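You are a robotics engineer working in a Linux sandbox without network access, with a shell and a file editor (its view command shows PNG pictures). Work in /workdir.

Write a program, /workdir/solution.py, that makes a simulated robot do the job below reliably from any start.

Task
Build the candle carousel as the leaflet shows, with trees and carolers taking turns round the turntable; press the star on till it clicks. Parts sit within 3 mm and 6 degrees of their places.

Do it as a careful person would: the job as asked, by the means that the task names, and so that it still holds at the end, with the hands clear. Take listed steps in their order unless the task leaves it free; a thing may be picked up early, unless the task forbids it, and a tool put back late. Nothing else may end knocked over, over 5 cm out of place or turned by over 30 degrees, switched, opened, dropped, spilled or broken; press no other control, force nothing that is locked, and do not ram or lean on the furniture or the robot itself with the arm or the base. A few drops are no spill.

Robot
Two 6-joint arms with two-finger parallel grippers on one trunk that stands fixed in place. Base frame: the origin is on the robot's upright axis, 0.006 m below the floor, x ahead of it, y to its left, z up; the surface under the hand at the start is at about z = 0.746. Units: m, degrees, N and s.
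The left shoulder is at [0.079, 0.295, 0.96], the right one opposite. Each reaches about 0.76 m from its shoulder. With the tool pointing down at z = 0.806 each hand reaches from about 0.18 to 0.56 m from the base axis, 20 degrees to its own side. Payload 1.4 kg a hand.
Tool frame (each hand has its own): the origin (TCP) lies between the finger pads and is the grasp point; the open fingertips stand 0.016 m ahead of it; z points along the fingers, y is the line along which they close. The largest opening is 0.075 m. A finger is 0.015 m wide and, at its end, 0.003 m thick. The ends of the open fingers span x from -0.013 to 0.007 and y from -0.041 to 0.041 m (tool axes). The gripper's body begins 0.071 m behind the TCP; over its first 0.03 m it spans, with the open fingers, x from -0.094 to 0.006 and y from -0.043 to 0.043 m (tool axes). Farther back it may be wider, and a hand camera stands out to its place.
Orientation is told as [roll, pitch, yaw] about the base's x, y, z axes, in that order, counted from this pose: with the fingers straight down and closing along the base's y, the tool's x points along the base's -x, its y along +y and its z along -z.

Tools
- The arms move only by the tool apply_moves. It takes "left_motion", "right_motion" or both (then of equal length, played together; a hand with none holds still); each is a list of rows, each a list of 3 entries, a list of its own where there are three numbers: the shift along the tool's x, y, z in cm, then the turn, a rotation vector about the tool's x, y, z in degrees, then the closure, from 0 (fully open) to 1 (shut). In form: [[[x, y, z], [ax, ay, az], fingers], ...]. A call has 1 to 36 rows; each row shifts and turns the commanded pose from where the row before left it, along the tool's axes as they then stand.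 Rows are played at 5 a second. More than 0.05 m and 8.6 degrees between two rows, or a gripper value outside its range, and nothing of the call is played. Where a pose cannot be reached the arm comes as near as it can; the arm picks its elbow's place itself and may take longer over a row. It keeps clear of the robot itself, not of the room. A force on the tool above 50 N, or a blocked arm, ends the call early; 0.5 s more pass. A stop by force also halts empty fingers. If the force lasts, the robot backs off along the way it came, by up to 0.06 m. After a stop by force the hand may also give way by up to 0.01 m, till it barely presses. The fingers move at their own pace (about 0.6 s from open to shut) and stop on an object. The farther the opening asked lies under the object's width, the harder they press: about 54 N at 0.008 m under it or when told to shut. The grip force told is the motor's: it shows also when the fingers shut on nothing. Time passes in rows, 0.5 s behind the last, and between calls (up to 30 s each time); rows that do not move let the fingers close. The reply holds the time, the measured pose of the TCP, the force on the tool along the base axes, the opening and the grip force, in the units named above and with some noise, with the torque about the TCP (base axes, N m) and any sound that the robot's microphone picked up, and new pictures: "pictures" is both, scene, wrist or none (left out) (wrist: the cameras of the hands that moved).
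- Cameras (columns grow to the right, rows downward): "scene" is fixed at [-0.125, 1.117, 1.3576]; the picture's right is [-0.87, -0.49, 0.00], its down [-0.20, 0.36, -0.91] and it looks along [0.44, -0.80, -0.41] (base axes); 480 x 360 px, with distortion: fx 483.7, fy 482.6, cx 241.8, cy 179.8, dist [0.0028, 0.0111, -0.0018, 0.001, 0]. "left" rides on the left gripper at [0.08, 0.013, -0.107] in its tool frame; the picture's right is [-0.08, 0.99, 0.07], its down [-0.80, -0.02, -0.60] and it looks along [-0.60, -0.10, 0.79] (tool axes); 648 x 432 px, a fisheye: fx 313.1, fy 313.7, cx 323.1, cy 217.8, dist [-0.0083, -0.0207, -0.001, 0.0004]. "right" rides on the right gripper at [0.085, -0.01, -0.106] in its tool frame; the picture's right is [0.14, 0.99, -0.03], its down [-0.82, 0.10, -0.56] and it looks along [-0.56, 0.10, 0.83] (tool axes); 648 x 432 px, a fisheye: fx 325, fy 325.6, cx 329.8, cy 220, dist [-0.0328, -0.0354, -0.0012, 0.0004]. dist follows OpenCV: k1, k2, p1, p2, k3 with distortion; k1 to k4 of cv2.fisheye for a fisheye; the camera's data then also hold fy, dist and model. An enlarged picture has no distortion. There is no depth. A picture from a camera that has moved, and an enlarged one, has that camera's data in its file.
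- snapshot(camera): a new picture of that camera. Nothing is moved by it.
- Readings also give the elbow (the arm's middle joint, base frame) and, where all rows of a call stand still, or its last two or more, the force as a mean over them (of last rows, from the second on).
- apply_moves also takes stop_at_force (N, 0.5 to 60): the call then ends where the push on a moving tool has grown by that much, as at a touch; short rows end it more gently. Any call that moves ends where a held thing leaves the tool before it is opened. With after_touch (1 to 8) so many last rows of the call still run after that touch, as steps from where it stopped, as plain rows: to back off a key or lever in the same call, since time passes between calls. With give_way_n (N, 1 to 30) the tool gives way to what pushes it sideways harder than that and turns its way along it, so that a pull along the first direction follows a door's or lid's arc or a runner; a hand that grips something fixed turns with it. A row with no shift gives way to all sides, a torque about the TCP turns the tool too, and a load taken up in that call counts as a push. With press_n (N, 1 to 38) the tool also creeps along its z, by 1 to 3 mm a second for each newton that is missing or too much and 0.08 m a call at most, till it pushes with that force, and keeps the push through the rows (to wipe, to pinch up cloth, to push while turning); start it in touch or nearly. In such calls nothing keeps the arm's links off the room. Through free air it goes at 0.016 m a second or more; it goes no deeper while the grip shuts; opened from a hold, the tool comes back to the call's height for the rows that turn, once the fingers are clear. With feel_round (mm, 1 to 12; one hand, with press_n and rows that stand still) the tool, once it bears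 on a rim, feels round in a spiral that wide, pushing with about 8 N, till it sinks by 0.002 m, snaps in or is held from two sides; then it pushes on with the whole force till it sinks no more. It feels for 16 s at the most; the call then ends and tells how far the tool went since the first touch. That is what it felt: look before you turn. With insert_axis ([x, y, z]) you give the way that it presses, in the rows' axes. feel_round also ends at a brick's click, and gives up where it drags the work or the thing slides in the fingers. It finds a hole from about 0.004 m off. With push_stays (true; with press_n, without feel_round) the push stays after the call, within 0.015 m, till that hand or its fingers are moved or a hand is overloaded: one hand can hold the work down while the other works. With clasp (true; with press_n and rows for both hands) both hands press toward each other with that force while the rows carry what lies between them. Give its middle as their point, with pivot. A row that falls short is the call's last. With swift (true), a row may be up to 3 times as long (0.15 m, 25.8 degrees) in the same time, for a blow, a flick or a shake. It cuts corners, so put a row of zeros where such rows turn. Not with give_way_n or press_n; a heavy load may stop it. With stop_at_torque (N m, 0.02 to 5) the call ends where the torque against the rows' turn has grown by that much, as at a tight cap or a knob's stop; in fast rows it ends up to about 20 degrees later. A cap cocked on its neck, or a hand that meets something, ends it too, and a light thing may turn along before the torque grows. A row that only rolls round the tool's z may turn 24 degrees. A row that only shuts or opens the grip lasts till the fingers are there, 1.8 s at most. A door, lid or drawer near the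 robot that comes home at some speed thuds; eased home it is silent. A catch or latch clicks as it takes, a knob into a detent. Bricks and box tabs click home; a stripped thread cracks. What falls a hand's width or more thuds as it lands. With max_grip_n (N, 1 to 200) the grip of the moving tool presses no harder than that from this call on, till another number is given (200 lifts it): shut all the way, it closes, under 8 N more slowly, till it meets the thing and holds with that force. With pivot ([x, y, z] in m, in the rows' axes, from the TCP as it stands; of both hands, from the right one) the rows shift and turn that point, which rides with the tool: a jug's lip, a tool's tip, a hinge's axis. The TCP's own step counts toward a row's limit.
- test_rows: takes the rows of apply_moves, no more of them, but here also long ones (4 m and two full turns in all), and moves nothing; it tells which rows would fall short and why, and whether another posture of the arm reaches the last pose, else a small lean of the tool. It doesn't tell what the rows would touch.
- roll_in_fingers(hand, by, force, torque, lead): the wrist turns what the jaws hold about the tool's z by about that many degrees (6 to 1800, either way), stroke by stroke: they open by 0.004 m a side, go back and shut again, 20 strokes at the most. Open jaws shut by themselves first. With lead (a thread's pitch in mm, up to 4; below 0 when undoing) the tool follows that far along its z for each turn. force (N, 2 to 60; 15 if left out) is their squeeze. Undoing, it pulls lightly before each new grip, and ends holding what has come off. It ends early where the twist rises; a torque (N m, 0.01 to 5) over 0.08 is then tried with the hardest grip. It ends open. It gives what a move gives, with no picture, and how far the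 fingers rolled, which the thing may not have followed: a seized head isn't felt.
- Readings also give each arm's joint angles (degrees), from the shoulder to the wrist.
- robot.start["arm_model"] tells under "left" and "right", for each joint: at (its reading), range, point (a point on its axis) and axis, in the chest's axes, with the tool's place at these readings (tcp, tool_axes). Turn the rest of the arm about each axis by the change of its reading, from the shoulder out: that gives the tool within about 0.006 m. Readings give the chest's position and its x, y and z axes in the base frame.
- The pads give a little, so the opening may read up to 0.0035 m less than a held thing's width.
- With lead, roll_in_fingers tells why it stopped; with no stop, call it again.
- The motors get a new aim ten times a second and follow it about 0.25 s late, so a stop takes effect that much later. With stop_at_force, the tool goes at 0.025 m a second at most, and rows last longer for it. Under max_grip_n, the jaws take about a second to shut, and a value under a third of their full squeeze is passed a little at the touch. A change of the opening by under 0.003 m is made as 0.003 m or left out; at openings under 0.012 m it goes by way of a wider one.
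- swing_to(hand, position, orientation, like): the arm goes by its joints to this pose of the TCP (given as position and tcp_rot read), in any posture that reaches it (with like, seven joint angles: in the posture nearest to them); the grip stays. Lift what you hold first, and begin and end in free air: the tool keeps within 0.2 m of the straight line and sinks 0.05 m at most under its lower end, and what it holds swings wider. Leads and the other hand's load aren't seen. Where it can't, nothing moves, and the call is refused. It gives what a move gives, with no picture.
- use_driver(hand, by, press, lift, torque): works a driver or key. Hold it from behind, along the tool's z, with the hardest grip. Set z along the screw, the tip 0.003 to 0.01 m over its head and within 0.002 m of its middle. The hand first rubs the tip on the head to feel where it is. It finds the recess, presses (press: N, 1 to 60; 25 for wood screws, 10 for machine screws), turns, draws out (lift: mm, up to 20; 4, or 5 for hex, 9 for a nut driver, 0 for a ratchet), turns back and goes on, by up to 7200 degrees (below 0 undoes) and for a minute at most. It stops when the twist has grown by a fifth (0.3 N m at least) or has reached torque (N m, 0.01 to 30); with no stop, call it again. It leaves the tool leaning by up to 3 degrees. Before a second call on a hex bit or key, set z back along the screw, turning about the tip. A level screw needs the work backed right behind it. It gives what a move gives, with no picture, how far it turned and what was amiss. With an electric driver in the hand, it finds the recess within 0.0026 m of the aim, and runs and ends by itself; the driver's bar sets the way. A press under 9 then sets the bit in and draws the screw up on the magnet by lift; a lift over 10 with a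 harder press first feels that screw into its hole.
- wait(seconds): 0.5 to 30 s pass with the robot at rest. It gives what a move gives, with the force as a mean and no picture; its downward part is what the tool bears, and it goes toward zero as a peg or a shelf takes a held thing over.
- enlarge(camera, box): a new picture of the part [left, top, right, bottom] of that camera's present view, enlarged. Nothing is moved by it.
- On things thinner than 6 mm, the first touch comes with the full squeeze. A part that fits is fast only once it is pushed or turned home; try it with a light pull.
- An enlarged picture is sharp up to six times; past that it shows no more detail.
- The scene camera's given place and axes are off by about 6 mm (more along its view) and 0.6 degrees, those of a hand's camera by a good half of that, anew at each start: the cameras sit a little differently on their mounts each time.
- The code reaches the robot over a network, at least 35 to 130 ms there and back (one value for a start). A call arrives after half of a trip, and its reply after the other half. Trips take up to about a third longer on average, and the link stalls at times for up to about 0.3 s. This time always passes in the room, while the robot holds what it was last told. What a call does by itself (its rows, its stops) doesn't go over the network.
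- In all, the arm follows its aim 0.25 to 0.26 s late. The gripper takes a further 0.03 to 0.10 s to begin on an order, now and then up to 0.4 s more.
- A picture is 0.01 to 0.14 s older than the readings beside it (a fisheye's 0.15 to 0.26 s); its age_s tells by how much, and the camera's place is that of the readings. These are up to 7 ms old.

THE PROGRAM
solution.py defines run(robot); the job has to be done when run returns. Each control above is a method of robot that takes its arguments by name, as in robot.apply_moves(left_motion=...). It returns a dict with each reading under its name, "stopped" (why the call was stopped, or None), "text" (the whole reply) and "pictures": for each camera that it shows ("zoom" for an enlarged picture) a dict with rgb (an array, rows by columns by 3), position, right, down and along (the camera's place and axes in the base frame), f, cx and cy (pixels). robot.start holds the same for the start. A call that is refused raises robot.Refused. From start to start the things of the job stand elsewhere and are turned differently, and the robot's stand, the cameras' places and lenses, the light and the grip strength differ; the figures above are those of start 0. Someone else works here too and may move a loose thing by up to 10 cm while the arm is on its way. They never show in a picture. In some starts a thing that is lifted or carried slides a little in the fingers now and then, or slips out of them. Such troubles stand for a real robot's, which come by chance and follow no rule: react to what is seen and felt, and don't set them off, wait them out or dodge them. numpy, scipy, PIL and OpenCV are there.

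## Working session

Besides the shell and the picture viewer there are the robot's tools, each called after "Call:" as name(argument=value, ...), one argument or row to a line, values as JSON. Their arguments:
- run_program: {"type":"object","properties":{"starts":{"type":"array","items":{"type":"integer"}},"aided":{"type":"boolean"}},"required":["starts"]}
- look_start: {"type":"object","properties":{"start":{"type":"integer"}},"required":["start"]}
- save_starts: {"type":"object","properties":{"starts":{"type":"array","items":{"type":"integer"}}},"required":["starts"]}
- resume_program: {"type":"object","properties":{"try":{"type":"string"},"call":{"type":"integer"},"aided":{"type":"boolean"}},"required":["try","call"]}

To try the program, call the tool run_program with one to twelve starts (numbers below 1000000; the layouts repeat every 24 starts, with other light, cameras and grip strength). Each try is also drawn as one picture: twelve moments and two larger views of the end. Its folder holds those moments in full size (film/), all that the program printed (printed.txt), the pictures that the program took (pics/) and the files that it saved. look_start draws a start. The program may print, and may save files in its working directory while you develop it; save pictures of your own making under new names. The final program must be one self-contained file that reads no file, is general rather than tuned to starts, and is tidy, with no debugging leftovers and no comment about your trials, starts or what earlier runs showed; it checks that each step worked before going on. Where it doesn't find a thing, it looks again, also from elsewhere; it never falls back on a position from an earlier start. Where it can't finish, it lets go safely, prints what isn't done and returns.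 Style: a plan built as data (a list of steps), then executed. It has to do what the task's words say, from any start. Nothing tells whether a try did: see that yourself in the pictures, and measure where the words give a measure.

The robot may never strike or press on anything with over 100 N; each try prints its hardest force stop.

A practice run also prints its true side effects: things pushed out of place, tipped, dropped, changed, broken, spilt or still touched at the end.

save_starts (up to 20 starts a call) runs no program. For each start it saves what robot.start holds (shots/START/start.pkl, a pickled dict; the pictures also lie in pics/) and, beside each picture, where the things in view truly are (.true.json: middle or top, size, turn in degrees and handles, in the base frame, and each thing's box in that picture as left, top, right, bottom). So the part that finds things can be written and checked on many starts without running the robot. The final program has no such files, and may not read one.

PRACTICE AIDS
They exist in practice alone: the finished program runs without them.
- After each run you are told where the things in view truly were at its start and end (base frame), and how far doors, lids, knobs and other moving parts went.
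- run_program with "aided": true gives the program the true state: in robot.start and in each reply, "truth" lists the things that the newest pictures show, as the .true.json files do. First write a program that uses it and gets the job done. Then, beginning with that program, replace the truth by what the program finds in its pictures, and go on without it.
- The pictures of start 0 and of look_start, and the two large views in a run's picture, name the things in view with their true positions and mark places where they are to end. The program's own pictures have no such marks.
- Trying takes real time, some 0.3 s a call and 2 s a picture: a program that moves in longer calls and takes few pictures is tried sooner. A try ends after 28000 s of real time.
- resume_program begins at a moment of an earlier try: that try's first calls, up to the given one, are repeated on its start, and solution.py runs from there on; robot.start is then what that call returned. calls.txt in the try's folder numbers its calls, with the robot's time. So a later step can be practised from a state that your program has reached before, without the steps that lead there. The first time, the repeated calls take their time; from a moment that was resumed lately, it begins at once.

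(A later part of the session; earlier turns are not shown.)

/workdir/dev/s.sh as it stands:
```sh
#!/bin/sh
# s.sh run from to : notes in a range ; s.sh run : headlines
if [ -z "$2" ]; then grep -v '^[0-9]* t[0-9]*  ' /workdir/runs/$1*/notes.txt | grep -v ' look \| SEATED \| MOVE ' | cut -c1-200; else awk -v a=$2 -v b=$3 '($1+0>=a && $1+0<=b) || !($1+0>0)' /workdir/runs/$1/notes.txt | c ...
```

Call:
run_program(
  starts=[63,64,65,66,67,68,69,70,71],
)

```text
start 63: the program ran to its end; ended at 922 s after 616 calls; force stops 0; side effects: none; picture: runs/028_start63/film.png
truly, at the start (base frame, m): carousel base middle [0.512, -0.054, 0.758], turned -103.0 degrees; carousel turntable middle [0.315, -0.402, 0.766], turned 154.0 degrees; green fir tree middle [0.462, 0.214, 0.774], turned -162.0 degrees; red caroler middle [0.452, 0.31, 0.772], turned 12.0 degrees; green fir tree middle [0.464, 0.12, 0.774], turned -103.0 degrees; red caroler middle [0.5, 0.296, 0.772], turned 180.0 degrees; carousel pillar middle [0.589, 0.272, 0.809], turned 93.0 degrees; carousel candle middle [0.553, 0.266, 0.781], turned -115.0 degrees; carousel pillar middle [0.596, 0.201, 0.809], turned 70.0 degrees; carousel candle middle [0.541, 0.213, 0.781], turned 139.0 degrees; carousel pillar middle [0.584, 0.148, 0.809], turned 165.0 degrees; carousel candle middle [0.529, 0.16, 0.781], turned 75.0 degrees; carousel pillar middle [0.572, 0.095, 0.809], turned -103.0 degrees; carousel candle middle [0.517, 0.107, 0.781], turned -103.0 degrees; carousel cross middle [0.326, -0.187, 0.76], turned 162.0 degrees; carousel spindle middle [0.44, 0.284, 0.822], turned -136.0 degrees
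truly, at the end (base frame, m): carousel base middle [0.39, -0.022, 0.758], turned -103.0 degrees; carousel turntable middle [0.39, -0.022, 0.781], turned -100.0 degrees; green fir tree middle [0.395, 0.007, 0.803], turned 93.0 degrees; red caroler middle [0.361, -0.017, 0.801], turned 117.0 degrees; green fir tree middle [0.385, -0.051, 0.803], turned 169.0 degrees; red caroler middle [0.42, -0.027, 0.801], turned 108.0 degrees; carousel pillar middle [0.424, -0.075, 0.82], turned 33.0 degrees; carousel candle middle [0.313, -0.003, 0.792], turned -175.0 degrees; carousel pillar middle [0.337, -0.055, 0.82], turned 10.0 degrees; carousel candle middle [0.408, 0.056, 0.792], turned 79.0 degrees; carousel pillar middle [0.445, 0.012, 0.82], turned 135.0 degrees; carousel candle middle [0.373, -0.099, 0.792], turned 121.0 degrees; carousel pillar middle [0.357, 0.032, 0.82], turned -118.0 degrees; carousel candle middle [0.468, -0.039, 0.792], turned 2.0 degrees; carousel cross middle [0.391, -0.021, 0.879], turned 167.0 degrees; carousel spindle middle [0.391, -0.021, 0.851], turned 178.0 degrees
The carousel is built.

start 64: the program ran to its end; ended at 860 s after 593 calls; force stops 0; side effects: none; picture: runs/028_start64/film.png
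truly, at the start (base frame, m): carousel base middle [0.555, 0.022, 0.765], turned -83.0 degrees; carousel turntable middle [0.486, -0.361, 0.777], turned 64.0 degrees; green fir tree middle [0.392, 0.369, 0.783], turned -1.0 degrees; red caroler middle [0.457, 0.275, 0.781], turned 23.0 degrees; green fir tree middle [0.286, 0.233, 0.777], turned -104.0 degrees; red caroler middle [0.48, 0.406, 0.774], turned 156.0 degrees; carousel pillar middle [0.536, 0.368, 0.821], turned 136.0 degrees; carousel candle middle [0.474, 0.361, 0.79], turned 29.0 degrees; carousel pillar middle [0.543, 0.308, 0.821], turned 79.0 degrees; carousel candle middle [0.481, 0.301, 0.79], turned -15.0 degrees; carousel pillar middle [0.55, 0.248, 0.821], turned 11.0 degrees; carousel candle middle [0.488, 0.241, 0.79], turned 76.0 degrees; carousel pillar middle [0.557, 0.188, 0.821], turned -83.0 degrees; carousel candle middle [0.495, 0.181, 0.79], turned -83.0 degrees; carousel cross middle [0.468, -0.243, 0.767], turned -78.0 degrees; carousel spindle middle [0.358, 0.316, 0.836], turned -17.0 degrees
truly, at the end (base frame, m): carousel base middle [0.402, -0.027, 0.765], turned -83.0 degrees; carousel turntable middle [0.402, -0.027, 0.79], turned 97.0 degrees; green fir tree middle [0.399, 0.006, 0.815], turned -41.0 degrees; red caroler middle [0.369, -0.031, 0.813], turned -32.0 degrees; green fir tree middle [0.406, -0.06, 0.815], turned -128.0 degrees; red caroler middle [0.435, -0.023, 0.813], turned -168.0 degrees; carousel pillar middle [0.457, -0.07, 0.834], turned 97.0 degrees; carousel candle middle [0.314, -0.037, 0.803], turned -10.0 degrees; carousel pillar middle [0.358, -0.082, 0.834], turned 40.0 degrees; carousel candle middle [0.49, -0.015, 0.803], turned -51.0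 degrees; carousel pillar middle [0.445, 0.029, 0.834], turned -29.0 degrees; carousel candle middle [0.391, 0.061, 0.803], turned 36.0 degrees; carousel pillar middle [0.346, 0.017, 0.834], turned -108.0 degrees; carousel candle middle [0.413, -0.114, 0.803], turned -49.0 degrees; carousel cross middle [0.401, -0.027, 0.899], turned -83.0 degrees; carousel spindle middle [0.401, -0.028, 0.868], turned -56.0 degrees
Could not find the parts: there is no place to look from.
Could not put the star on the fan: the star is not where it was.
The carousel is built.

start 65: the program ran to its end; ended at 348 s after 156 calls; force stops 0; side effects: none; picture: runs/028_start65/film.png
truly, at the start (base frame, m): carousel base middle [0.382, 0.01, 0.746], turned -88.0 degrees; carousel turntable middle [0.281, -0.349, 0.756], turned 0.0 degrees; green fir tree middle [0.258, 0.338, 0.763], turned 80.0 degrees; red caroler middle [0.202, 0.327, 0.761], turned 8.0 degrees; green fir tree middle [0.194, 0.167, 0.757], turned 82.0 degrees; red caroler middle [0.191, 0.366, 0.755], turned -106.0 degrees; carousel pillar middle [0.389, 0.33, 0.798], turned -51.0 degrees; carousel candle middle [0.332, 0.326, 0.77], turned 83.0 degrees; carousel pillar middle [0.372, 0.286, 0.798], turned 62.0 degrees; carousel candle middle [0.337, 0.271, 0.77], turned 1.0 degrees; carousel pillar middle [0.398, 0.221, 0.798], turned 113.0 degrees; carousel candle middle [0.341, 0.216, 0.77], turned -128.0 degrees; carousel pillar middle [0.402, 0.166, 0.798], turned -85.0 degrees; carousel candle middle [0.345, 0.162, 0.77], turned -85.0 degrees; carousel cross middle [0.295, -0.192, 0.748], turned 4.0 degrees; carousel spindle middle [0.222, 0.309, 0.811], turned 165.0 degrees
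truly, at the end (base frame, m): carousel base middle [0.382, 0.01, 0.746], turned -88.0 degrees; carousel turntable middle [0.281, -0.349, 0.756], turned 0.0 degrees; green fir tree middle [0.258, 0.338, 0.763], turned 80.0 degrees; red caroler middle [0.202, 0.327, 0.761], turned 8.0 degrees; green fir tree middle [0.194, 0.167, 0.757], turned 82.0 degrees; red caroler middle [0.191, 0.366, 0.755], turned -106.0 degrees; carousel pillar middle [0.389, 0.33, 0.798], turned -51.0 degrees; carousel candle middle [0.332, 0.326, 0.77], turned 83.0 degrees; carousel pillar middle [0.372, 0.286, 0.798], turned 62.0 degrees; carousel candle middle [0.337, 0.271, 0.77], turned 1.0 degrees; carousel pillar middle [0.398, 0.221, 0.798], turned 113.0 degrees; carousel candle middle [0.341, 0.216, 0.77], turned -128.0 degrees; carousel pillar middle [0.402, 0.166, 0.798], turned -85.0 degrees; carousel candle middle [0.345, 0.162, 0.77], turned -85.0 degrees; carousel cross middle [0.295, -0.192, 0.748], turned 4.0 degrees; carousel spindle middle [0.222, 0.309, 0.811], turned 165.0 degrees
Could not find the parts: there is no place to look from.
Could not find the parts: there is no place to look from.
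Could not find the parts: there is no place to look from.
Could not find the parts: there is no place to look from.
Could not find the parts: there is no place to look from.
Could not find the parts: there is no place to look from.
Not done: set the turntable in the bearing; put carolers and trees on the pegs in turns; stand the pillars in the sockets; lay the cross on the pillars; lower the spindle through the cross; stand the candles in the cups; put the fan on the spindle; put the star on the fan; press the star on till it clicks.

start 66: the program did not end by itself; ended at 68 s after 43 calls; force stops 0; side effects: none; picture: runs/028_start66/film.png
truly, at the start (base frame, m): carousel base middle [0.543, -0.058, 0.764], turned -100.0 degrees; carousel turntable middle [0.311, -0.44, 0.775], turned -25.0 degrees; green fir tree middle [0.514, 0.347, 0.776], turned 22.0 degrees; red caroler middle [0.379, 0.322, 0.758], turned 74.0 degrees; green fir tree middle [0.368, 0.178, 0.776], turned -48.0 degrees; red caroler middle [0.57, 0.338, 0.773], turned -168.0 degrees; carousel pillar middle [0.596, 0.287, 0.819], turned 15.0 degrees; carousel candle middle [0.562, 0.288, 0.789], turned -164.0 degrees; carousel pillar middle [0.612, 0.219, 0.819], turned -39.0 degrees; carousel candle middle [0.552, 0.229, 0.789], turned -67.0 degrees; carousel pillar middle [0.602, 0.16, 0.819], turned -102.0 degrees; carousel candle middle [0.541, 0.171, 0.789], turned -78.0 degrees; carousel pillar middle [0.592, 0.102, 0.819], turned -100.0 degrees; carousel candle middle [0.531, 0.112, 0.789], turned -100.0 degrees; carousel cross middle [0.336, -0.266, 0.766], turned -12.0 degrees; carousel spindle middle [0.422, 0.292, 0.834], turned 104.0 degrees
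truly, at the end (base frame, m): carousel base middle [0.543, -0.058, 0.764], turned -100.0 degrees; carousel turntable middle [0.311, -0.44, 0.775], turned -25.0 degrees; green fir tree middle [0.514, 0.347, 0.776], turned 22.0 degrees; red caroler middle [0.379, 0.322, 0.758], turned 74.0 degrees; green fir tree middle [0.368, 0.178, 0.776], turned -48.0 degrees; red caroler middle [0.57, 0.338, 0.773], turned -168.0 degrees; carousel pillar middle [0.596, 0.287, 0.819], turned 15.0 degrees; carousel candle middle [0.562, 0.288, 0.789], turned -164.0 degrees; carousel pillar middle [0.612, 0.219, 0.819], turned -39.0 degrees; carousel candle middle [0.552, 0.229, 0.789], turned -67.0 degrees; carousel pillar middle [0.602, 0.16, 0.819], turned -102.0 degrees; carousel candle middle [0.541, 0.171, 0.789], turned -78.0 degrees; carousel pillar middle [0.592, 0.102, 0.819], turned -100.0 degrees; carousel candle middle [0.531, 0.112, 0.789], turned -100.0 degrees; carousel cross middle [0.336, -0.266, 0.766], turned -12.0 degrees; carousel spindle middle [0.422, 0.292, 0.834], turned 104.0 degrees

start 67: the program ran to its end; ended at 878 s after 649 calls; force stops 0; side effects: none; picture: runs/028_start67/film.png
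truly, at the start (base frame, m): carousel base middle [0.51, 0.053, 0.757], turned -94.0 degrees; carousel turntable middle [0.336, -0.309, 0.767], turned -8.0 degrees; green fir tree middle [0.461, 0.434, 0.768], turned -130.0 degrees; red caroler middle [0.391, 0.364, 0.771], turned -101.0 degrees; green fir tree middle [0.271, 0.276, 0.768], turned 73.0 degrees; red caroler middle [0.326, 0.378, 0.771], turned -144.0 degrees; carousel pillar middle [0.489, 0.377, 0.809], turned 101.0 degrees; carousel candle middle [0.451, 0.38, 0.78], turned -120.0 degrees; carousel pillar middle [0.49, 0.318, 0.809], turned -123.0 degrees; carousel candle middle [0.452, 0.324, 0.78], turned 17.0 degrees; carousel pillar middle [0.49, 0.276, 0.809], turned 112.0 degrees; carousel candle middle [0.454, 0.269, 0.78], turned 7.0 degrees; carousel pillar middle [0.513, 0.215, 0.809], turned -88.0 degrees; carousel candle middle [0.455, 0.213, 0.78], turned -88.0 degrees; carousel cross middle [0.39, -0.191, 0.759], turned -6.0 degrees; carousel spindle middle [0.34, 0.349, 0.822], turned -128.0 degrees
truly, at the end (base frame, m): carousel base middle [0.402, 0.06, 0.757], turned -94.0 degrees; carousel turntable middle [0.402, 0.06, 0.78], turned 86.0 degrees; green fir tree middle [0.404, 0.091, 0.803], turned -120.0 degrees; red caroler middle [0.432, 0.058, 0.801], turned -155.0 degrees; green fir tree middle [0.4, 0.03, 0.803], turned 48.0 degrees; red caroler middle [0.372, 0.063, 0.801], turned -164.0 degrees; carousel pillar middle [0.451, 0.103, 0.82], turned 98.0 degrees; carousel candle middle [0.396, -0.021, 0.792], turned -169.0 degrees; carousel pillar middle [0.359, 0.109, 0.82], turned -173.0 degrees; carousel candle middle [0.483, 0.054, 0.792], turned -47.0 degrees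; carousel pillar middle [0.352, 0.017, 0.82], turned 48.0 degrees; carousel candle middle [0.321, 0.066, 0.792], turned -26.0 degrees; carousel pillar middle [0.445, 0.011, 0.82], turned -122.0 degrees; carousel candle middle [0.408, 0.142, 0.792], turned -140.0 degrees; carousel cross middle [0.402, 0.061, 0.881], turned -4.0 degrees; carousel spindle middle [0.401, 0.06, 0.852], turned -177.0 degrees
Could not put carolers and trees on the pegs in turns: the left arm has no clear way.
The carousel is built.

start 68: the program did not end by itself; ended at 177 s after 72 calls; force stops 0; side effects: none; picture: runs/028_start68/film.png
truly, at the start (base frame, m): carousel base middle [0.402, 0.081, 0.759], turned -89.0 degrees; carousel turntable middle [0.275, -0.292, 0.772], turned -81.0 degrees; green fir tree middle [0.335, 0.521, 0.754], turned -6.0 degrees; red caroler middle [0.234, 0.495, 0.753], turned -165.0 degrees; green fir tree middle [0.164, 0.478, 0.771], turned 151.0 degrees; red caroler middle [0.285, 0.326, 0.775], turned 169.0 degrees; carousel pillar middle [0.418, 0.427, 0.816], turned -152.0 degrees; carousel candle middle [0.355, 0.426, 0.785], turned 132.0 degrees; carousel pillar middle [0.419, 0.366, 0.816], turned -137.0 degrees; carousel candle middle [0.356, 0.365, 0.785], turned 121.0 degrees; carousel pillar middle [0.42, 0.306, 0.816], turned 15.0 degrees; carousel candle middle [0.357, 0.305, 0.785], turned 160.0 degrees; carousel pillar middle [0.421, 0.245, 0.816], turned -89.0 degrees; carousel candle middle [0.358, 0.244, 0.785], turned -89.0 degrees; carousel cross middle [0.227, -0.162, 0.762], turned 101.0 degrees; carousel spindle middle [0.234, 0.393, 0.831], turned -63.0 degrees
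truly, at the end (base frame, m): carousel base middle [0.402, 0.081, 0.759], turned -89.0 degrees; carousel turntable middle [0.275, -0.292, 0.772], turned -81.0 degrees; green fir tree middle [0.335, 0.521, 0.754], turned -6.0 degrees; red caroler middle [0.234, 0.495, 0.753], turned -165.0 degrees; green fir tree middle [0.164, 0.478, 0.771], turned 151.0 degrees; red caroler middle [0.285, 0.326, 0.775], turned 169.0 degrees; carousel pillar middle [0.418, 0.427, 0.816], turned -152.0 degrees; carousel candle middle [0.355, 0.426, 0.785], turned 132.0 degrees; carousel pillar middle [0.419, 0.366, 0.816], turned -137.0 degrees; carousel candle middle [0.356, 0.365, 0.785], turned 121.0 degrees; carousel pillar middle [0.42, 0.306, 0.816], turned 15.0 degrees; carousel candle middle [0.357, 0.305, 0.785], turned 160.0 degrees; carousel pillar middle [0.421, 0.245, 0.816], turned -89.0 degrees; carousel candle middle [0.358, 0.244, 0.785], turned -89.0 degrees; carousel cross middle [0.227, -0.162, 0.762], turned 101.0 degrees; carousel spindle middle [0.234, 0.393, 0.831], turned -63.0 degrees

start 69: the program ran to its end; ended at 838 s after 558 calls; force stops 0; side effects: none; picture: runs/028_start69/film.png
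truly, at the start (base frame, m): carousel base middle [0.485, -0.169, 0.76], turned -106.0 degrees; carousel turntable middle [0.261, -0.49, 0.771], turned 110.0 degrees; green fir tree middle [0.411, 0.099, 0.776], turned -144.0 degrees; red caroler middle [0.383, 0.126, 0.774], turned -154.0 degrees; green fir tree middle [0.416, 0.02, 0.776], turned -104.0 degrees; red caroler middle [0.437, 0.24, 0.768], turned -159.0 degrees; carousel pillar middle [0.534, 0.15, 0.81], turned -78.0 degrees; carousel candle middle [0.506, 0.164, 0.783], turned -51.0 degrees; carousel pillar middle [0.548, 0.099, 0.81], turned -40.0 degrees; carousel candle middle [0.494, 0.112, 0.783], turned -86.0 degrees; carousel pillar middle [0.535, 0.046, 0.81], turned 18.0 degrees; carousel candle middle [0.481, 0.059, 0.783], turned 6.0 degrees; carousel pillar middle [0.522, -0.006, 0.81], turned -104.0 degrees; carousel candle middle [0.468, 0.007, 0.783], turned -104.0 degrees; carousel cross middle [0.279, -0.385, 0.762], turned 83.0 degrees; carousel spindle middle [0.379, 0.179, 0.823], turned 128.0 degrees
truly, at the end (base frame, m): carousel base middle [0.331, -0.102, 0.76], turned -106.0 degrees; carousel turntable middle [0.332, -0.101, 0.782], turned 168.0 degrees; green fir tree middle [0.303, -0.096, 0.805], turned -160.0 degrees; red caroler middle [0.338, -0.073, 0.803], turned -68.0 degrees; green fir tree middle [0.361, -0.108, 0.805], turned -164.0 degrees; red caroler middle [0.325, -0.131, 0.803], turned 108.0 degrees; carousel pillar middle [0.387, -0.071, 0.821], turned -95.0 degrees; carousel candle middle [0.256, -0.08, 0.794], turned -98.0 degrees; carousel pillar middle [0.301, -0.046, 0.821], turned -102.0 degrees; carousel candle middle [0.353, -0.025,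 0.794], turned -133.0 degrees; carousel pillar middle [0.276, -0.132, 0.821], turned -29.0 degrees; carousel candle middle [0.309, -0.177, 0.794], turned 2.0 degrees; carousel pillar middle [0.362, -0.157, 0.821], turned -120.0 degrees; carousel candle middle [0.407, -0.123, 0.794], turned -91.0 degrees; carousel cross middle [0.332, -0.101, 0.88], turned 164.0 degrees; carousel spindle middle [0.332, -0.101, 0.852], turned 80.0 degrees
The carousel is built.

start 70: the program ran to its end; ended at 1329 s after 760 calls; force stops 0; side effects: none; picture: runs/028_start70/film.png
truly, at the start (base frame, m): carousel base middle [0.418, -0.018, 0.762], turned -100.0 degrees; carousel turntable middle [0.266, -0.44, 0.767], turned -22.0 degrees; green fir tree middle [0.369, 0.306, 0.779], turned 113.0 degrees; red caroler middle [0.255, 0.296, 0.757], turned -121.0 degrees; green fir tree middle [0.225, 0.293, 0.773], turned 35.0 degrees; red caroler middle [0.31, 0.236, 0.777], turned 75.0 degrees; carousel pillar middle [0.491, 0.295, 0.814], turned -12.0 degrees; carousel candle middle [0.434, 0.301, 0.786], turned -145.0 degrees; carousel pillar middle [0.463, 0.234, 0.814], turned -150.0 degrees; carousel candle middle [0.428, 0.246, 0.786], turned -121.0 degrees; carousel pillar middle [0.458, 0.196, 0.814], turned 164.0 degrees; carousel candle middle [0.422, 0.19, 0.786], turned 2.0 degrees; carousel pillar middle [0.473, 0.128, 0.814], turned -96.0 degrees; carousel candle middle [0.416, 0.134, 0.786], turned -96.0 degrees; carousel cross middle [0.306, -0.219, 0.764], turned 87.0 degrees; carousel spindle middle [0.343, 0.27, 0.828], turned -47.0 degrees
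truly, at the end (base frame, m): carousel base middle [0.33, -0.047, 0.762], turned -102.0 degrees; carousel turntable middle [0.33, -0.047, 0.786], turned 78.0 degrees; green fir tree middle [0.324, -0.077, 0.809], turned -109.0 degrees; red caroler middle [0.3, -0.041, 0.807], turned 165.0 degrees; green fir tree middle [0.337, -0.017, 0.809], turned 53.0 degrees; red caroler middle [0.36, -0.054, 0.807], turned -178.0 degrees; carousel pillar middle [0.365, -0.101, 0.826], turned -55.0 degrees; carousel candle middle [0.347, 0.033, 0.798], turned 143.0 degrees; carousel pillar middle [0.275, -0.082, 0.826], turned 76.0 degrees; carousel candle middle [0.25, -0.03, 0.798], turned -163.0 degrees; carousel pillar middle [0.294, 0.009, 0.826], turned 107.0 degrees; carousel candle middle [0.411, -0.064, 0.798], turned -56.0 degrees; carousel pillar middle [0.385, -0.01, 0.826], turned -138.0 degrees; carousel candle middle [0.313, -0.127, 0.798], turned -33.0 degrees; carousel cross middle [0.33, -0.046, 0.887], turned 168.0 degrees; carousel spindle middle [0.329, -0.047, 0.858], turned -105.0 degrees
Could not set out the base: the fingers missed the base.
Could not put carolers and trees on the pegs in turns: the caroler has been moved.
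Could not stand the candles in the cups: the candle does not sit right.
Could not stand the candles in the cups: the candle is not where it was.
Could not put the star on the fan: the right arm has no clear way.
The carousel is built.

start 71: the program ran to its end; ended at 2520 s after 914 calls; force stops 0; side effects: none; picture: runs/028_start71/film.png
truly, at the start (base frame, m): carousel base middle [0.401, 0.017, 0.749], turned -75.0 degrees; carousel turntable middle [0.347, -0.373, 0.759], turned 146.0 degrees; green fir tree middle [0.213, 0.238, 0.76], turned 8.0 degrees; red caroler middle [0.356, 0.399, 0.757], turned 36.0 degrees; green fir tree middle [0.319, 0.171, 0.765], turned -82.0 degrees; red caroler middle [0.273, 0.213, 0.763], turned 88.0 degrees; carousel pillar middle [0.405, 0.348, 0.799], turned 26.0 degrees; carousel candle middle [0.349, 0.339, 0.772], turned 109.0 degrees; carousel pillar middle [0.39, 0.307, 0.799], turned -146.0 degrees; carousel candle middle [0.357, 0.286, 0.772], turned -47.0 degrees; carousel pillar middle [0.394, 0.244, 0.799], turned 67.0 degrees; carousel candle middle [0.346, 0.219, 0.772], turned -5.0 degrees; carousel pillar middle [0.428, 0.187, 0.799], turned -82.0 degrees; carousel candle middle [0.373, 0.179, 0.772], turned -82.0 degrees; carousel cross middle [0.369, -0.215, 0.751], turned -85.0 degrees; carousel spindle middle [0.247, 0.3, 0.813], turned -174.0 degrees
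truly, at the end (base frame, m): carousel base middle [0.401, 0.017, 0.749], turned -75.0 degrees; carousel turntable middle [0.401, 0.017, 0.771], turned -165.0 degrees; green fir tree middle [0.213, 0.238, 0.76], turned 8.0 degrees; red caroler middle [0.356, 0.399, 0.757], turned 36.0 degrees; green fir tree middle [0.409, -0.012, 0.794], turned -65.0 degrees; red caroler middle [0.43, 0.024, 0.792], turned 150.0 degrees; carousel pillar middle [0.405, 0.348, 0.799], turned 26.0 degrees; carousel candle middle [0.349, 0.339, 0.772], turned 109.0 degrees; carousel pillar middle [0.39, 0.307, 0.799], turned -146.0 degrees; carousel candle middle [0.357, 0.286, 0.772], turned -47.0 degrees; carousel pillar middle [0.394, 0.244, 0.799], turned 67.0 degrees; carousel candle middle [0.346, 0.219, 0.772], turned -5.0 degrees; carousel pillar middle [0.428, 0.187, 0.799], turned -82.0 degrees; carousel candle middle [0.373, 0.179, 0.772], turned -82.0 degrees; carousel cross middle [0.369, -0.215, 0.751], turned -85.0 degrees; carousel spindle middle [0.247, 0.3, 0.813], turned -174.0 degrees
Could not find the parts: the candle was not found.
Could not find the parts: the candle was not found.
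Could not find the parts: the star was not found.
Could not put carolers and trees on the pegs in turns: the caroler has been moved.
Could not find the parts: the star was not found.
Could not put carolers and trees on the pegs in turns: the caroler has been moved.
Could not put carolers and trees on the pegs in turns: the caroler has been moved.
Could not put carolers and trees on the pegs in turns: the caroler is not where it was.
Could not put carolers and trees on the pegs in turns: the caroler has been moved.
Could not put carolers and trees on the pegs in turns: the caroler has been moved.
Could not put carolers and trees on the pegs in turns: the caroler has been moved.
Could not put carolers and trees on the pegs in turns: the caroler is not where it was.
Could not put carolers and trees on the pegs in turns: the caroler has been moved.
Could not put carolers and trees on the pegs in turns: the caroler is not where it was.
Not done: put carolers and trees on the pegs in turns; stand the pillars in the sockets; lay the cross on the pillars; lower the spindle through the cross; stand the candles in the cups; put the fan on the spindle; put the star on the fan; press the star on till it clicks.
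```

```bash
cd /workdir/dev; free -m; dmesg 2>/dev/null | tail -5; cat /sys/fs/cgroup/memory.max /sys/fs/cgroup/memory.events 2>/dev/null; for r in 66 68; do cat ../runs/028_start$r/printed.txt; tail -5 ../runs/028_start$r/notes.txt | cut -c1-200; tail -2 ../runs/028_start$r/calls.txt; done; sh s.sh 028_start71 | head -90 | cut -c1-170
```

```text
               total        used        free      shared  buff/cache   available
Mem:            3983         323        3433          13         461        3660
Swap:              0           0           0
42 67.9 s apply_moves
43 68.1 s snapshot
53 t108 scrutiny star [208.6 411.5 749.8] 95.99 merit 0.84 0.26 spare -0.12
58 t120 stock 12 ((star 0.63)) ()
61 t142 scrutiny star [347.9 -237.6 757.5] 86.48 merit 0.24 0.21 spare -0.35
65 t148 stock 15 ((star 0.63)) ()
68 t172 scrutiny star [405.6 -255.7 764.0] 4.21 merit 0.49 0.23 spare -0.26
71 177.3 s apply_moves
72 177.3 s snapshot
47 t98 stock 6 ((candle 0.76) (star 0.82) (turntable 0.81)) (candle)
53 t134 scrutiny star [212.9 346.7 747.4] 97.01 merit 0.63 0.18 spare -0.27
61 t147 stock 11 ((star 0.58) (candle 0.41)) ()
64 t177 scrutiny star [541.6 -266.9 745.8] 97.30 merit 0.14 0.21 spare -0.38
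67 t185 scrutiny candle [30.8 425.9 747.4] 87.16 merit 0.00 0.43 spare -0.40
72 t198 stock 15 ((star 0.63)) (candle)
75 t236 scrutiny star [489.7 -255.4 758.2] 101.63 merit 0.36 0.15 spare -0.38
79 t243 stock 18 ((star 0.63)) (candle)
88 t291 stock 21 () (candle)
92 t320 stock 23 () (candle)
96 t351 stock 25 () (candle)
100 t382 TROUBLE find the parts : the candle was not found 
123 t424 stock 8 ((star 0.94) (tree 0.83) (candle 0.35)) ()
132 t439 scrutiny candle [362.5 -354.4 747.5] 87.81 merit 0.23 0.36 spare -0.40
138 t454 stock 13 ((candle 0.47)) ()
146 t482 stock 16 ((candle 0.34)) ()
149 t504 scrutiny candle [359.1 -568.7 764.2] 77.04 merit 0.00 0.09 spare -0.74
153 t510 stock 19 () (candle)
157 t537 stock 21 () (candle)
161 t564 stock 23 () (candle)
165 t597 stock 25 ((candle 0.43)) ()
169 t634 scrutiny candle [146.0 74.8 772.8] 0.37 merit 0.00 0.25 spare -0.58
174 t642 TROUBLE find the parts : the candle was not found 
197 t683 stock 8 ((star 0.93)) (candle)
200 t693 scrutiny star [211.1 341.4 746.2] 91.03 merit 0.67 0.36 spare -0.07
205 t701 stock 11 ((star 0.79)) (candle)
208 t718 scrutiny star [214.1 340.8 747.2] 85.48 merit 0.74 0.21 spare -0.20
214 t733 stock 14 ((star 0.59) (candle 0.34)) ()
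217 t765 scrutiny star [213.2 342.7 749.8] 88.37 merit 0.59 0.38 spare -0.07
220 t770 scrutiny candle [357.6 -549.3 777.2] 78.63 merit 0.00 0.10 spare -0.73
225 t779 stock 18 ((star 0.43) (candle 0.30)) ()
228 t812 scrutiny star [218.6 321.5 761.3] 86.10 merit 0.00 0.21 spare -0.42
236 t826 stock 22 ((star 0.65)) ()
239 t858 scrutiny star [218.5 348.8 742.3] 95.18 merit 0.32 0.14 spare -0.40
244 t864 stock 25 ((star 0.39)) ()
247 t896 scrutiny star [400.1 332.8 750.7] 107.42 merit 0.00 0.21 spare -0.43
252 t902 stock 28 ((star 0.77)) ()
255 t935 scrutiny star [533.4 -254.8 743.6] 106.20 merit 0.00 0.22 spare -0.41
259 t941 TROUBLE find the parts : the star was not found 
282 t983 stock 8 ((star 0.68) (candle 0.59)) ()
285 t997 scrutiny star [557.7 -245.6 745.4] 101.16 merit 0.47 0.28 spare -0.21
293 t1009 stock 12 () ()
293 t1009 BASE [394.3 28.8 735.7] [0.0 0.0 0.0]
323 t1048 TROUBLE put carolers and trees on the pegs in turns : the caroler has been moved 
332 t1060 INSPECT ((turntable 0.80 False))
351 t1095 stock 8 ((star 0.88) (candle 0.58)) ()
354 t1105 scrutiny star [211.2 342.8 749.4] 90.37 merit 0.69 0.42 spare -0.01
362 t1123 stock 12 ((star 0.80)) (candle)
365 t1139 scrutiny star [212.6 341.7 750.2] 91.61 merit 0.53 0.37 spare -0.10
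371 t1150 stock 15 ((star 0.79) (candle 0.32)) ()
374 t1187 scrutiny star [482.9 -267.9 766.4] 107.71 merit 0.00 0.16 spare -0.48
383 t1206 stock 19 ((star 0.52)) ()
386 t1236 scrutiny star [213.2 343.1 750.3] 91.88 merit 0.70 0.34 spare -0.09
391 t1244 stock 22 ((star 0.82)) ()
394 t1265 scrutiny star [492.0 -292.3 746.8] 99.77 merit 0.00 0.23 spare -0.41
398 t1271 stock 25 ((star 0.50)) ()
401 t1303 scrutiny star [219.9 317.4 775.8] 89.23 merit 0.00 0.16 spare -0.47
406 t1308 stock 28 ((star 0.51)) ()
409 t1343 scrutiny star [536.7 -255.4 746.3] 95.50 merit 0.00 0.18 spare -0.45
414 t1355 TROUBLE find the parts : the star was not found 
422 t1367 INSPECT ((turntable 0.79 False))
441 t1398 stock 8 ((star 0.98) (tree 0.86) (candle 0.48)) ()
444 t1410 scrutiny star [212.2 343.1 749.0] 95.10 merit 0.63 0.33 spare -0.12
455 t1428 stock 13 ((star 0.79)) ()
459 t1434 scrutiny star [212.0 342.3 747.4] 90.95 merit 0.75 0.38 spare -0.03
464 t1442 stock 16 ((star 0.62)) ()
467 t1467 scrutiny star [550.8 -268.4 745.3] 98.90 merit 0.50 0.32 spare -0.16
472 t1479 stock 19 ((star 0.64)) ()
475 t1509 BASE [394.3 28.7 735.7] [0.0 0.0 0.0]
478 t1517 TROUBLE put carolers and trees on the pegs in turns : the caroler has been moved 
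486 t1529 INSPECT ((turntable 0.79 False))
505 t1563 stock 8 ((star 0.88) (candle 0.50)) ()
511 t1579 BASE [394.1 28.8 735.7] [0.0 0.0 0.0]
536 t1616 TROUBLE put carolers and trees on the pegs in turns : the caroler has been moved 
546 t1633 INSPECT ((turntable 0.80 False) (tree 0.62 False))
565 t1667 stock 8 ((candle 0.57)) ()
572 t1687 stock 11 ((candle 0.56)) ()
575 t1699 BASE [394.0 28.4 735.7] [0.0 0.0 0.0]
602 t1736 TROUBLE put carolers and trees on the pegs in turns : the caroler is not where it was 
611 t1750 INSPECT ((turntable 0.78 False) (tree 0.57 False) (caroler 0.73 False))
630 t1784 stock 8 ((star 0.69) (candle 0.49)) ()
640 t1815 stock 12 ((candle 0.40)) ()
643 t1831 BASE [395.5 28.7 735.7] [0.0 0.0 0.0]
645 t1836 TROUBLE put carolers and trees on the pegs in turns : the caroler has been moved 
654 t1851 INSPECT ((turntable 0.78 False) (tree 0.57 False) (caroler 0.73 False))
673 t1886 stock 8 ((star 0.92) (candle 0.47)) ()
683 t1906 stock 12 ((candle 0.49)) ()
691 t1933 stock 15 ((candle 0.32)) ()
694 t1954 scrutiny candle [341.4 -571.7 775.5] 82.30 merit 0.00 0.27 spare -0.56
698 t1958 stock 18 ((candle 0.32)) ()
```

```bash
cd /workdir/dev; cat pics.py; sh s.sh 028_start71 28 50; sh s.sh 028_start71 318 324; sh s.sh 028_start71 598 603; python pics.py 028_start71 480 3 32-47 321-323 600-602
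```

```text
from viz import *
# usage: pics.py RUN width cols call call ...
L=read_log(sys.argv[1]); ims=[]; lab=[]
for a in sys.argv[4:]:
    rng=range(int(a.split('-')[0]),int(a.split('-')[-1])+1)
    for i in rng:
        if i>=len(L): break
        r=L[i][2]
        for c,d in ({} if isinstance(r,str) else r['pictures']).items():
            im=cv2.imread(d['file'])[...,::-1].astype(np.float32); g=min(2.5,210/np.percentile(im,98))
            ims.append(np.clip(im*g,0,255).astype(np.uint8)); lab.append(f"{i} {L[i][1].get('camera')}")
sheet(ims,int(sys.argv[3]),int(sys.argv[2]),labels=lab)
47 t98 stock 6 ((candle 0.76) (star 0.82) (turntable 0.81)) (candle)
50 t131  scrutiny candle [362.5 194.7 775.4] 0.42 merit 0.43 0.91 spare 0.21
320 t1042   build 2 0.83 ([0.0 0.0 0.0 0.0 0.0 -0.0] [0.5 0.6 1.2 -0.1 0.1 0.1])
320 t1042 SEATED turntable [0.3 -0.4 -0.2 -0.1 0.2 -0.0] (0.75 0.69) at [0.2 -0.5 18.4]
320 t1042 MOVE tree [-0.0 -32.1 18.0] left 1.75 tilt 8.00 (18 22)
323 t1048   near ((car 0.31 0.03))
323 t1048 TROUBLE put carolers and trees on the pegs in turns : the caroler has been moved 
599 t1729   build 2 0.82 ([-1.5 -1.1 -1.7 0.0 -0.1 0.1] [-0.1 -0.1 -0.0 0.0 -0.0 -0.0])
599 t1729 SEATED caroler [-0.0 -0.2 -0.3 -0.3 -0.7 0.0] (0.70 0.65) at [32.1 -0.4 36.2]
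599 t1729 MOVE caroler [-32.1 0.0 18.0] left 1.82 tilt 0.00 (15 19)
601 t1736   near ((car 0.03 0.23))
602 t1736 look caroler tool [4.2 -0.7 4.9 -0.7 -0.4 -0.4] part [-4.3 7.0 -1.0 2.0 1.2 0.0] 0.16
602 t1736 TROUBLE put carolers and trees on the pegs in turns : the caroler is not where it was 
```

View /tmp/m.png

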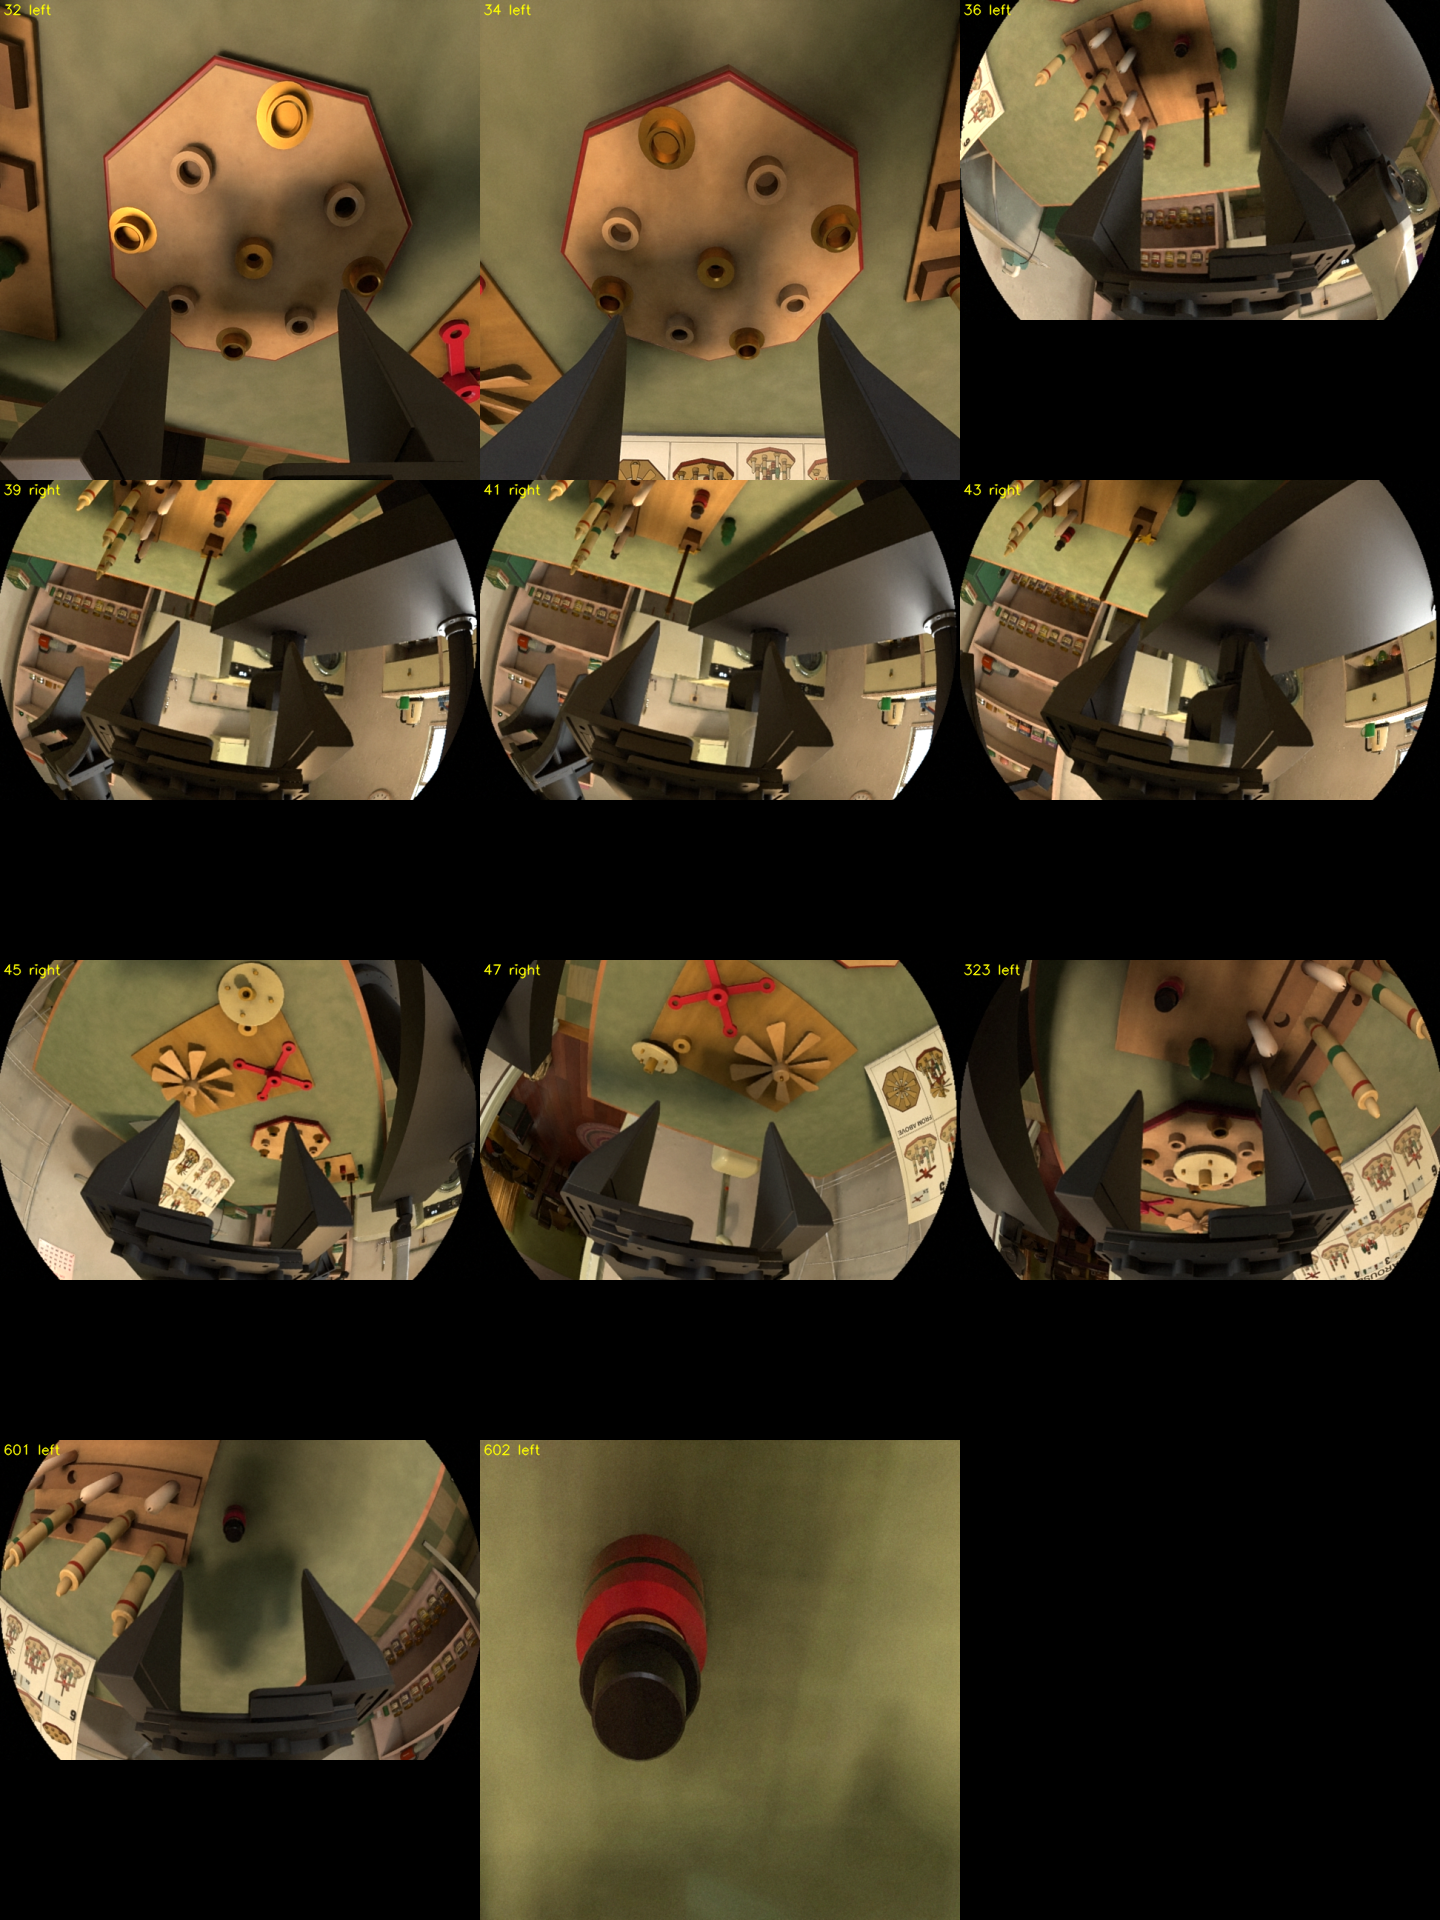

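```bash
cd /workdir/dev; cat t_find3.py par.sh mk_survey2.py | head -80; for r in 64 67 70; do sh s.sh 028_start$r | grep -v INSPECT | cut -c1-150; echo; done
```

```text
from viz import *
import glob
def truth(n):
    T={}
    for f in glob.glob(f'/workdir/shots/{n}/pics/*.true.json') or glob.glob(f'/workdir/shots/{n%24}/pics/*.true.json'):
        for t in list(json.load(open(f)).values())[-1]: T[tuple(t['centre'])]=t['name']
    return T
def items(files,k,only=()):
    for f in files:
        D=pickle.load(open(f,'rb'))
        for run in [r for r in D if not only or r in only][k::2]:
            d=D.pop(run)
            for p in d['P']: p.screens=p.screens+[SHELF]; p.cache={}
            yield run,d
if __name__=='__main__':
  for run,d in items(sorted(glob.glob('survey*.pkl')),int(sys.argv[1]),sys.argv[2:]):
    T=truth(int(run[9:])); b=[c for c,n in T.items() if 'base' in n][0]; off=(d['base'][:3,3]+[0,0,.016]-b)
    F=pose(d['base'][:3,3])@spun(wrap(yaw_of(d['base']),np.pi/2))
    x,y=grid(np.arange(-.3,.12,.003),np.arange(-.55,.55,.003)); spots=place(F,np.c_[x,y,x*0+.004]); t0=time.time()
    rack=find_rack(d['P'],spots-[0,0,.004],d['scale'])
    want=[k for k,n in KIT.items() for _ in range(n)]
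    f=find_parts(d['P'],want,[Body(BASE,BASE.solids,d['scale'],d['base'])]+rack,[],spots,d['scale']); msg=''
    for s in f:
        want.remove(s.body.kind); C=[c+off for c,n in T.items() if s.body.kind.name in n]
        e=min([norm(c-s.body.middle)/MM for c in C]+[999]); l=lean_of(s.body.world)/DEG; sure=len(C)==KIT[s.body.kind]
        if (e>14 and sure) or s.merit<.75 or len(s.mounts)<2 and s.merit<1: msg+=f' {s.body.kind.name[:4]} m{s.merit:.2f} n{len(s.mounts)} l{l:.0f}'+(f' E{e:.0f}' if e>14 and sure else '?' if e>14 else '')+';'
    print(run[9:],run[:3],round(time.time()-t0),'s','' if rack else 'NORACK',msg,*['MISSING '+k.name for k in want],flush=True)
export OMP_NUM_THREADS=1 OPENBLAS_NUM_THREADS=1; f=$1; shift; python $f 0 "$@" > /tmp/o0 2>&1 & python $f 1 "$@" > /tmp/o1 2>&1; wait; cat /tmp/o0 /tmp/o1 | sort -n -s -k1,1
from ck import *
import glob,re
D={}
for f in sorted(glob.glob('/workdir/runs/*/notes.txt')):
    run=f.split('/')[-2]
    if int(run[:3])<int(sys.argv[1]): continue
    m=re.match(r'(\d+) t\d+ stock 6',open(f).readline())
    cks=sorted(int(c.split('_')[-1][:-4]) for c in glob.glob(f'/workdir/runs/{run}/ck_*'))
    if not m or not cks: continue
    n=int(m[1])
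    try: B=restore(run,cks[0],R())
    except Exception as e: print(run,e); continue
    for a in B.arms: a.drift=np.zeros(6)
    L=read_log(run); snaps=[i for i in range(1,n+1) if L[i][0]=='snapshot'][-6:]
    P=pictures_of(B,run,snaps[0],n)
    for p in P: p.screens=[s for s in p.screens if s is not SHELF]
    D[run]=dict(P=P,base=B.zone,scale=B.scale,table=B.table); print(run,len(P),end='; ')
pickle.dump(D,open(sys.argv[2],'wb'))
45 t69 stock 6 ((candle 0.76) (turntable 0.81) (fan 0.40)) ()
73 t136 stock 8 () ()
73 t136 BASE [559.4 4.0 743.3] [-156.7 -44.0 0.0]
91 t170 BASE at [0.1 -1.5 0.0 0.0 0.0 0.3]
515 t727 TROUBLE put the star on the fan : the star is not where it was 
544 t774 stock 8 () ()
544 t774 BASE [403.0 -39.0 743.3] [0.0 0.0 0.0]
567 t821 PRESS right 5.63 lever 68.88
593 t860 END

41 t65 stock 6 ((pillar 0.78) (candle 0.80) (candle 0.78) (star 0.97) (candle 0.69) (pillar 0.65)) ()
59 t107 BASE [525.3 56.1 735.0] [-109.8 6.5 0.0]
77 t136 BASE at [1.3 -2.9 0.0 0.0 0.0 -0.4]
193 t290 TROUBLE put carolers and trees on the pegs in turns : the left arm has no clear way 
225 t353 stock 8 () ()
225 t353 BASE [418.0 61.3 735.0] [0.0 0.0 0.0]
555 t746 STAGE star left 6.50 for 12.23 hold (9)
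617 t835 PRESS right 7.19 lever 85.41
649 t878 END

43 t86 stock 6 () ()
43 t86 BASE [425.2 -22.9 738.1] [-32.3 -9.0 0.0]
52 t116 TROUBLE set out the base : the fingers missed the base 
74 t160 stock 8 ((candle 0.75)) ()
77 t169 BASE [334.3 -50.3 738.1] [0.0 0.0 0.0]
183 t314 STAGE caroler left 7.82 for inf hold (25)
199 t354 TROUBLE put carolers and trees on the pegs in turns : the caroler has been moved 
224 t404 stock 8 () ()
224 t404 BASE [335.9 -51.8 738.1] [0.0 0.0 0.0]
522 t832 TROUBLE stand the candles in the cups : the candle does not sit right 
548 t883 stock 8 ((candle 0.34)) ()
551 t891 scrutiny candle [304.2 -62.8 812.4] 3.77 merit 0.16 0.47 spare -0.32
555 t897 stock 11 ((candle 0.68)) ()
563 t925 stock 14 ((candle 0.42)) ()
567 t953 BASE [336.2 -50.2 738.1] [0.0 0.0 0.0]
571 t961 TROUBLE stand the candles in the cups : the candle is not where it was 
599 t1013 stock 8 ((candle 0.36)) ()
602 t1022 scrutiny candle [338.3 -92.1 805.0] 3.03 merit 0.18 0.35 spare -0.43
606 t1027 stock 11 ((candle 0.75)) ()
614 t1058 stock 14 ((candle 0.49)) ()
618 t1085 BASE [336.0 -48.8 738.1] [0.0 0.0 0.0]
669 t1163 TROUBLE put the star on the fan : the right arm has no clear way 
693 t1207 stock 8 () ()
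693 t1207 BASE [337.6 -52.8 738.1] [0.0 0.0 0.0]
693 t1207 STAGE star left 5.14 for 6.73 hold (9)
736 t1292 PRESS right 1.74 lever 17.62
760 t1329 END
```

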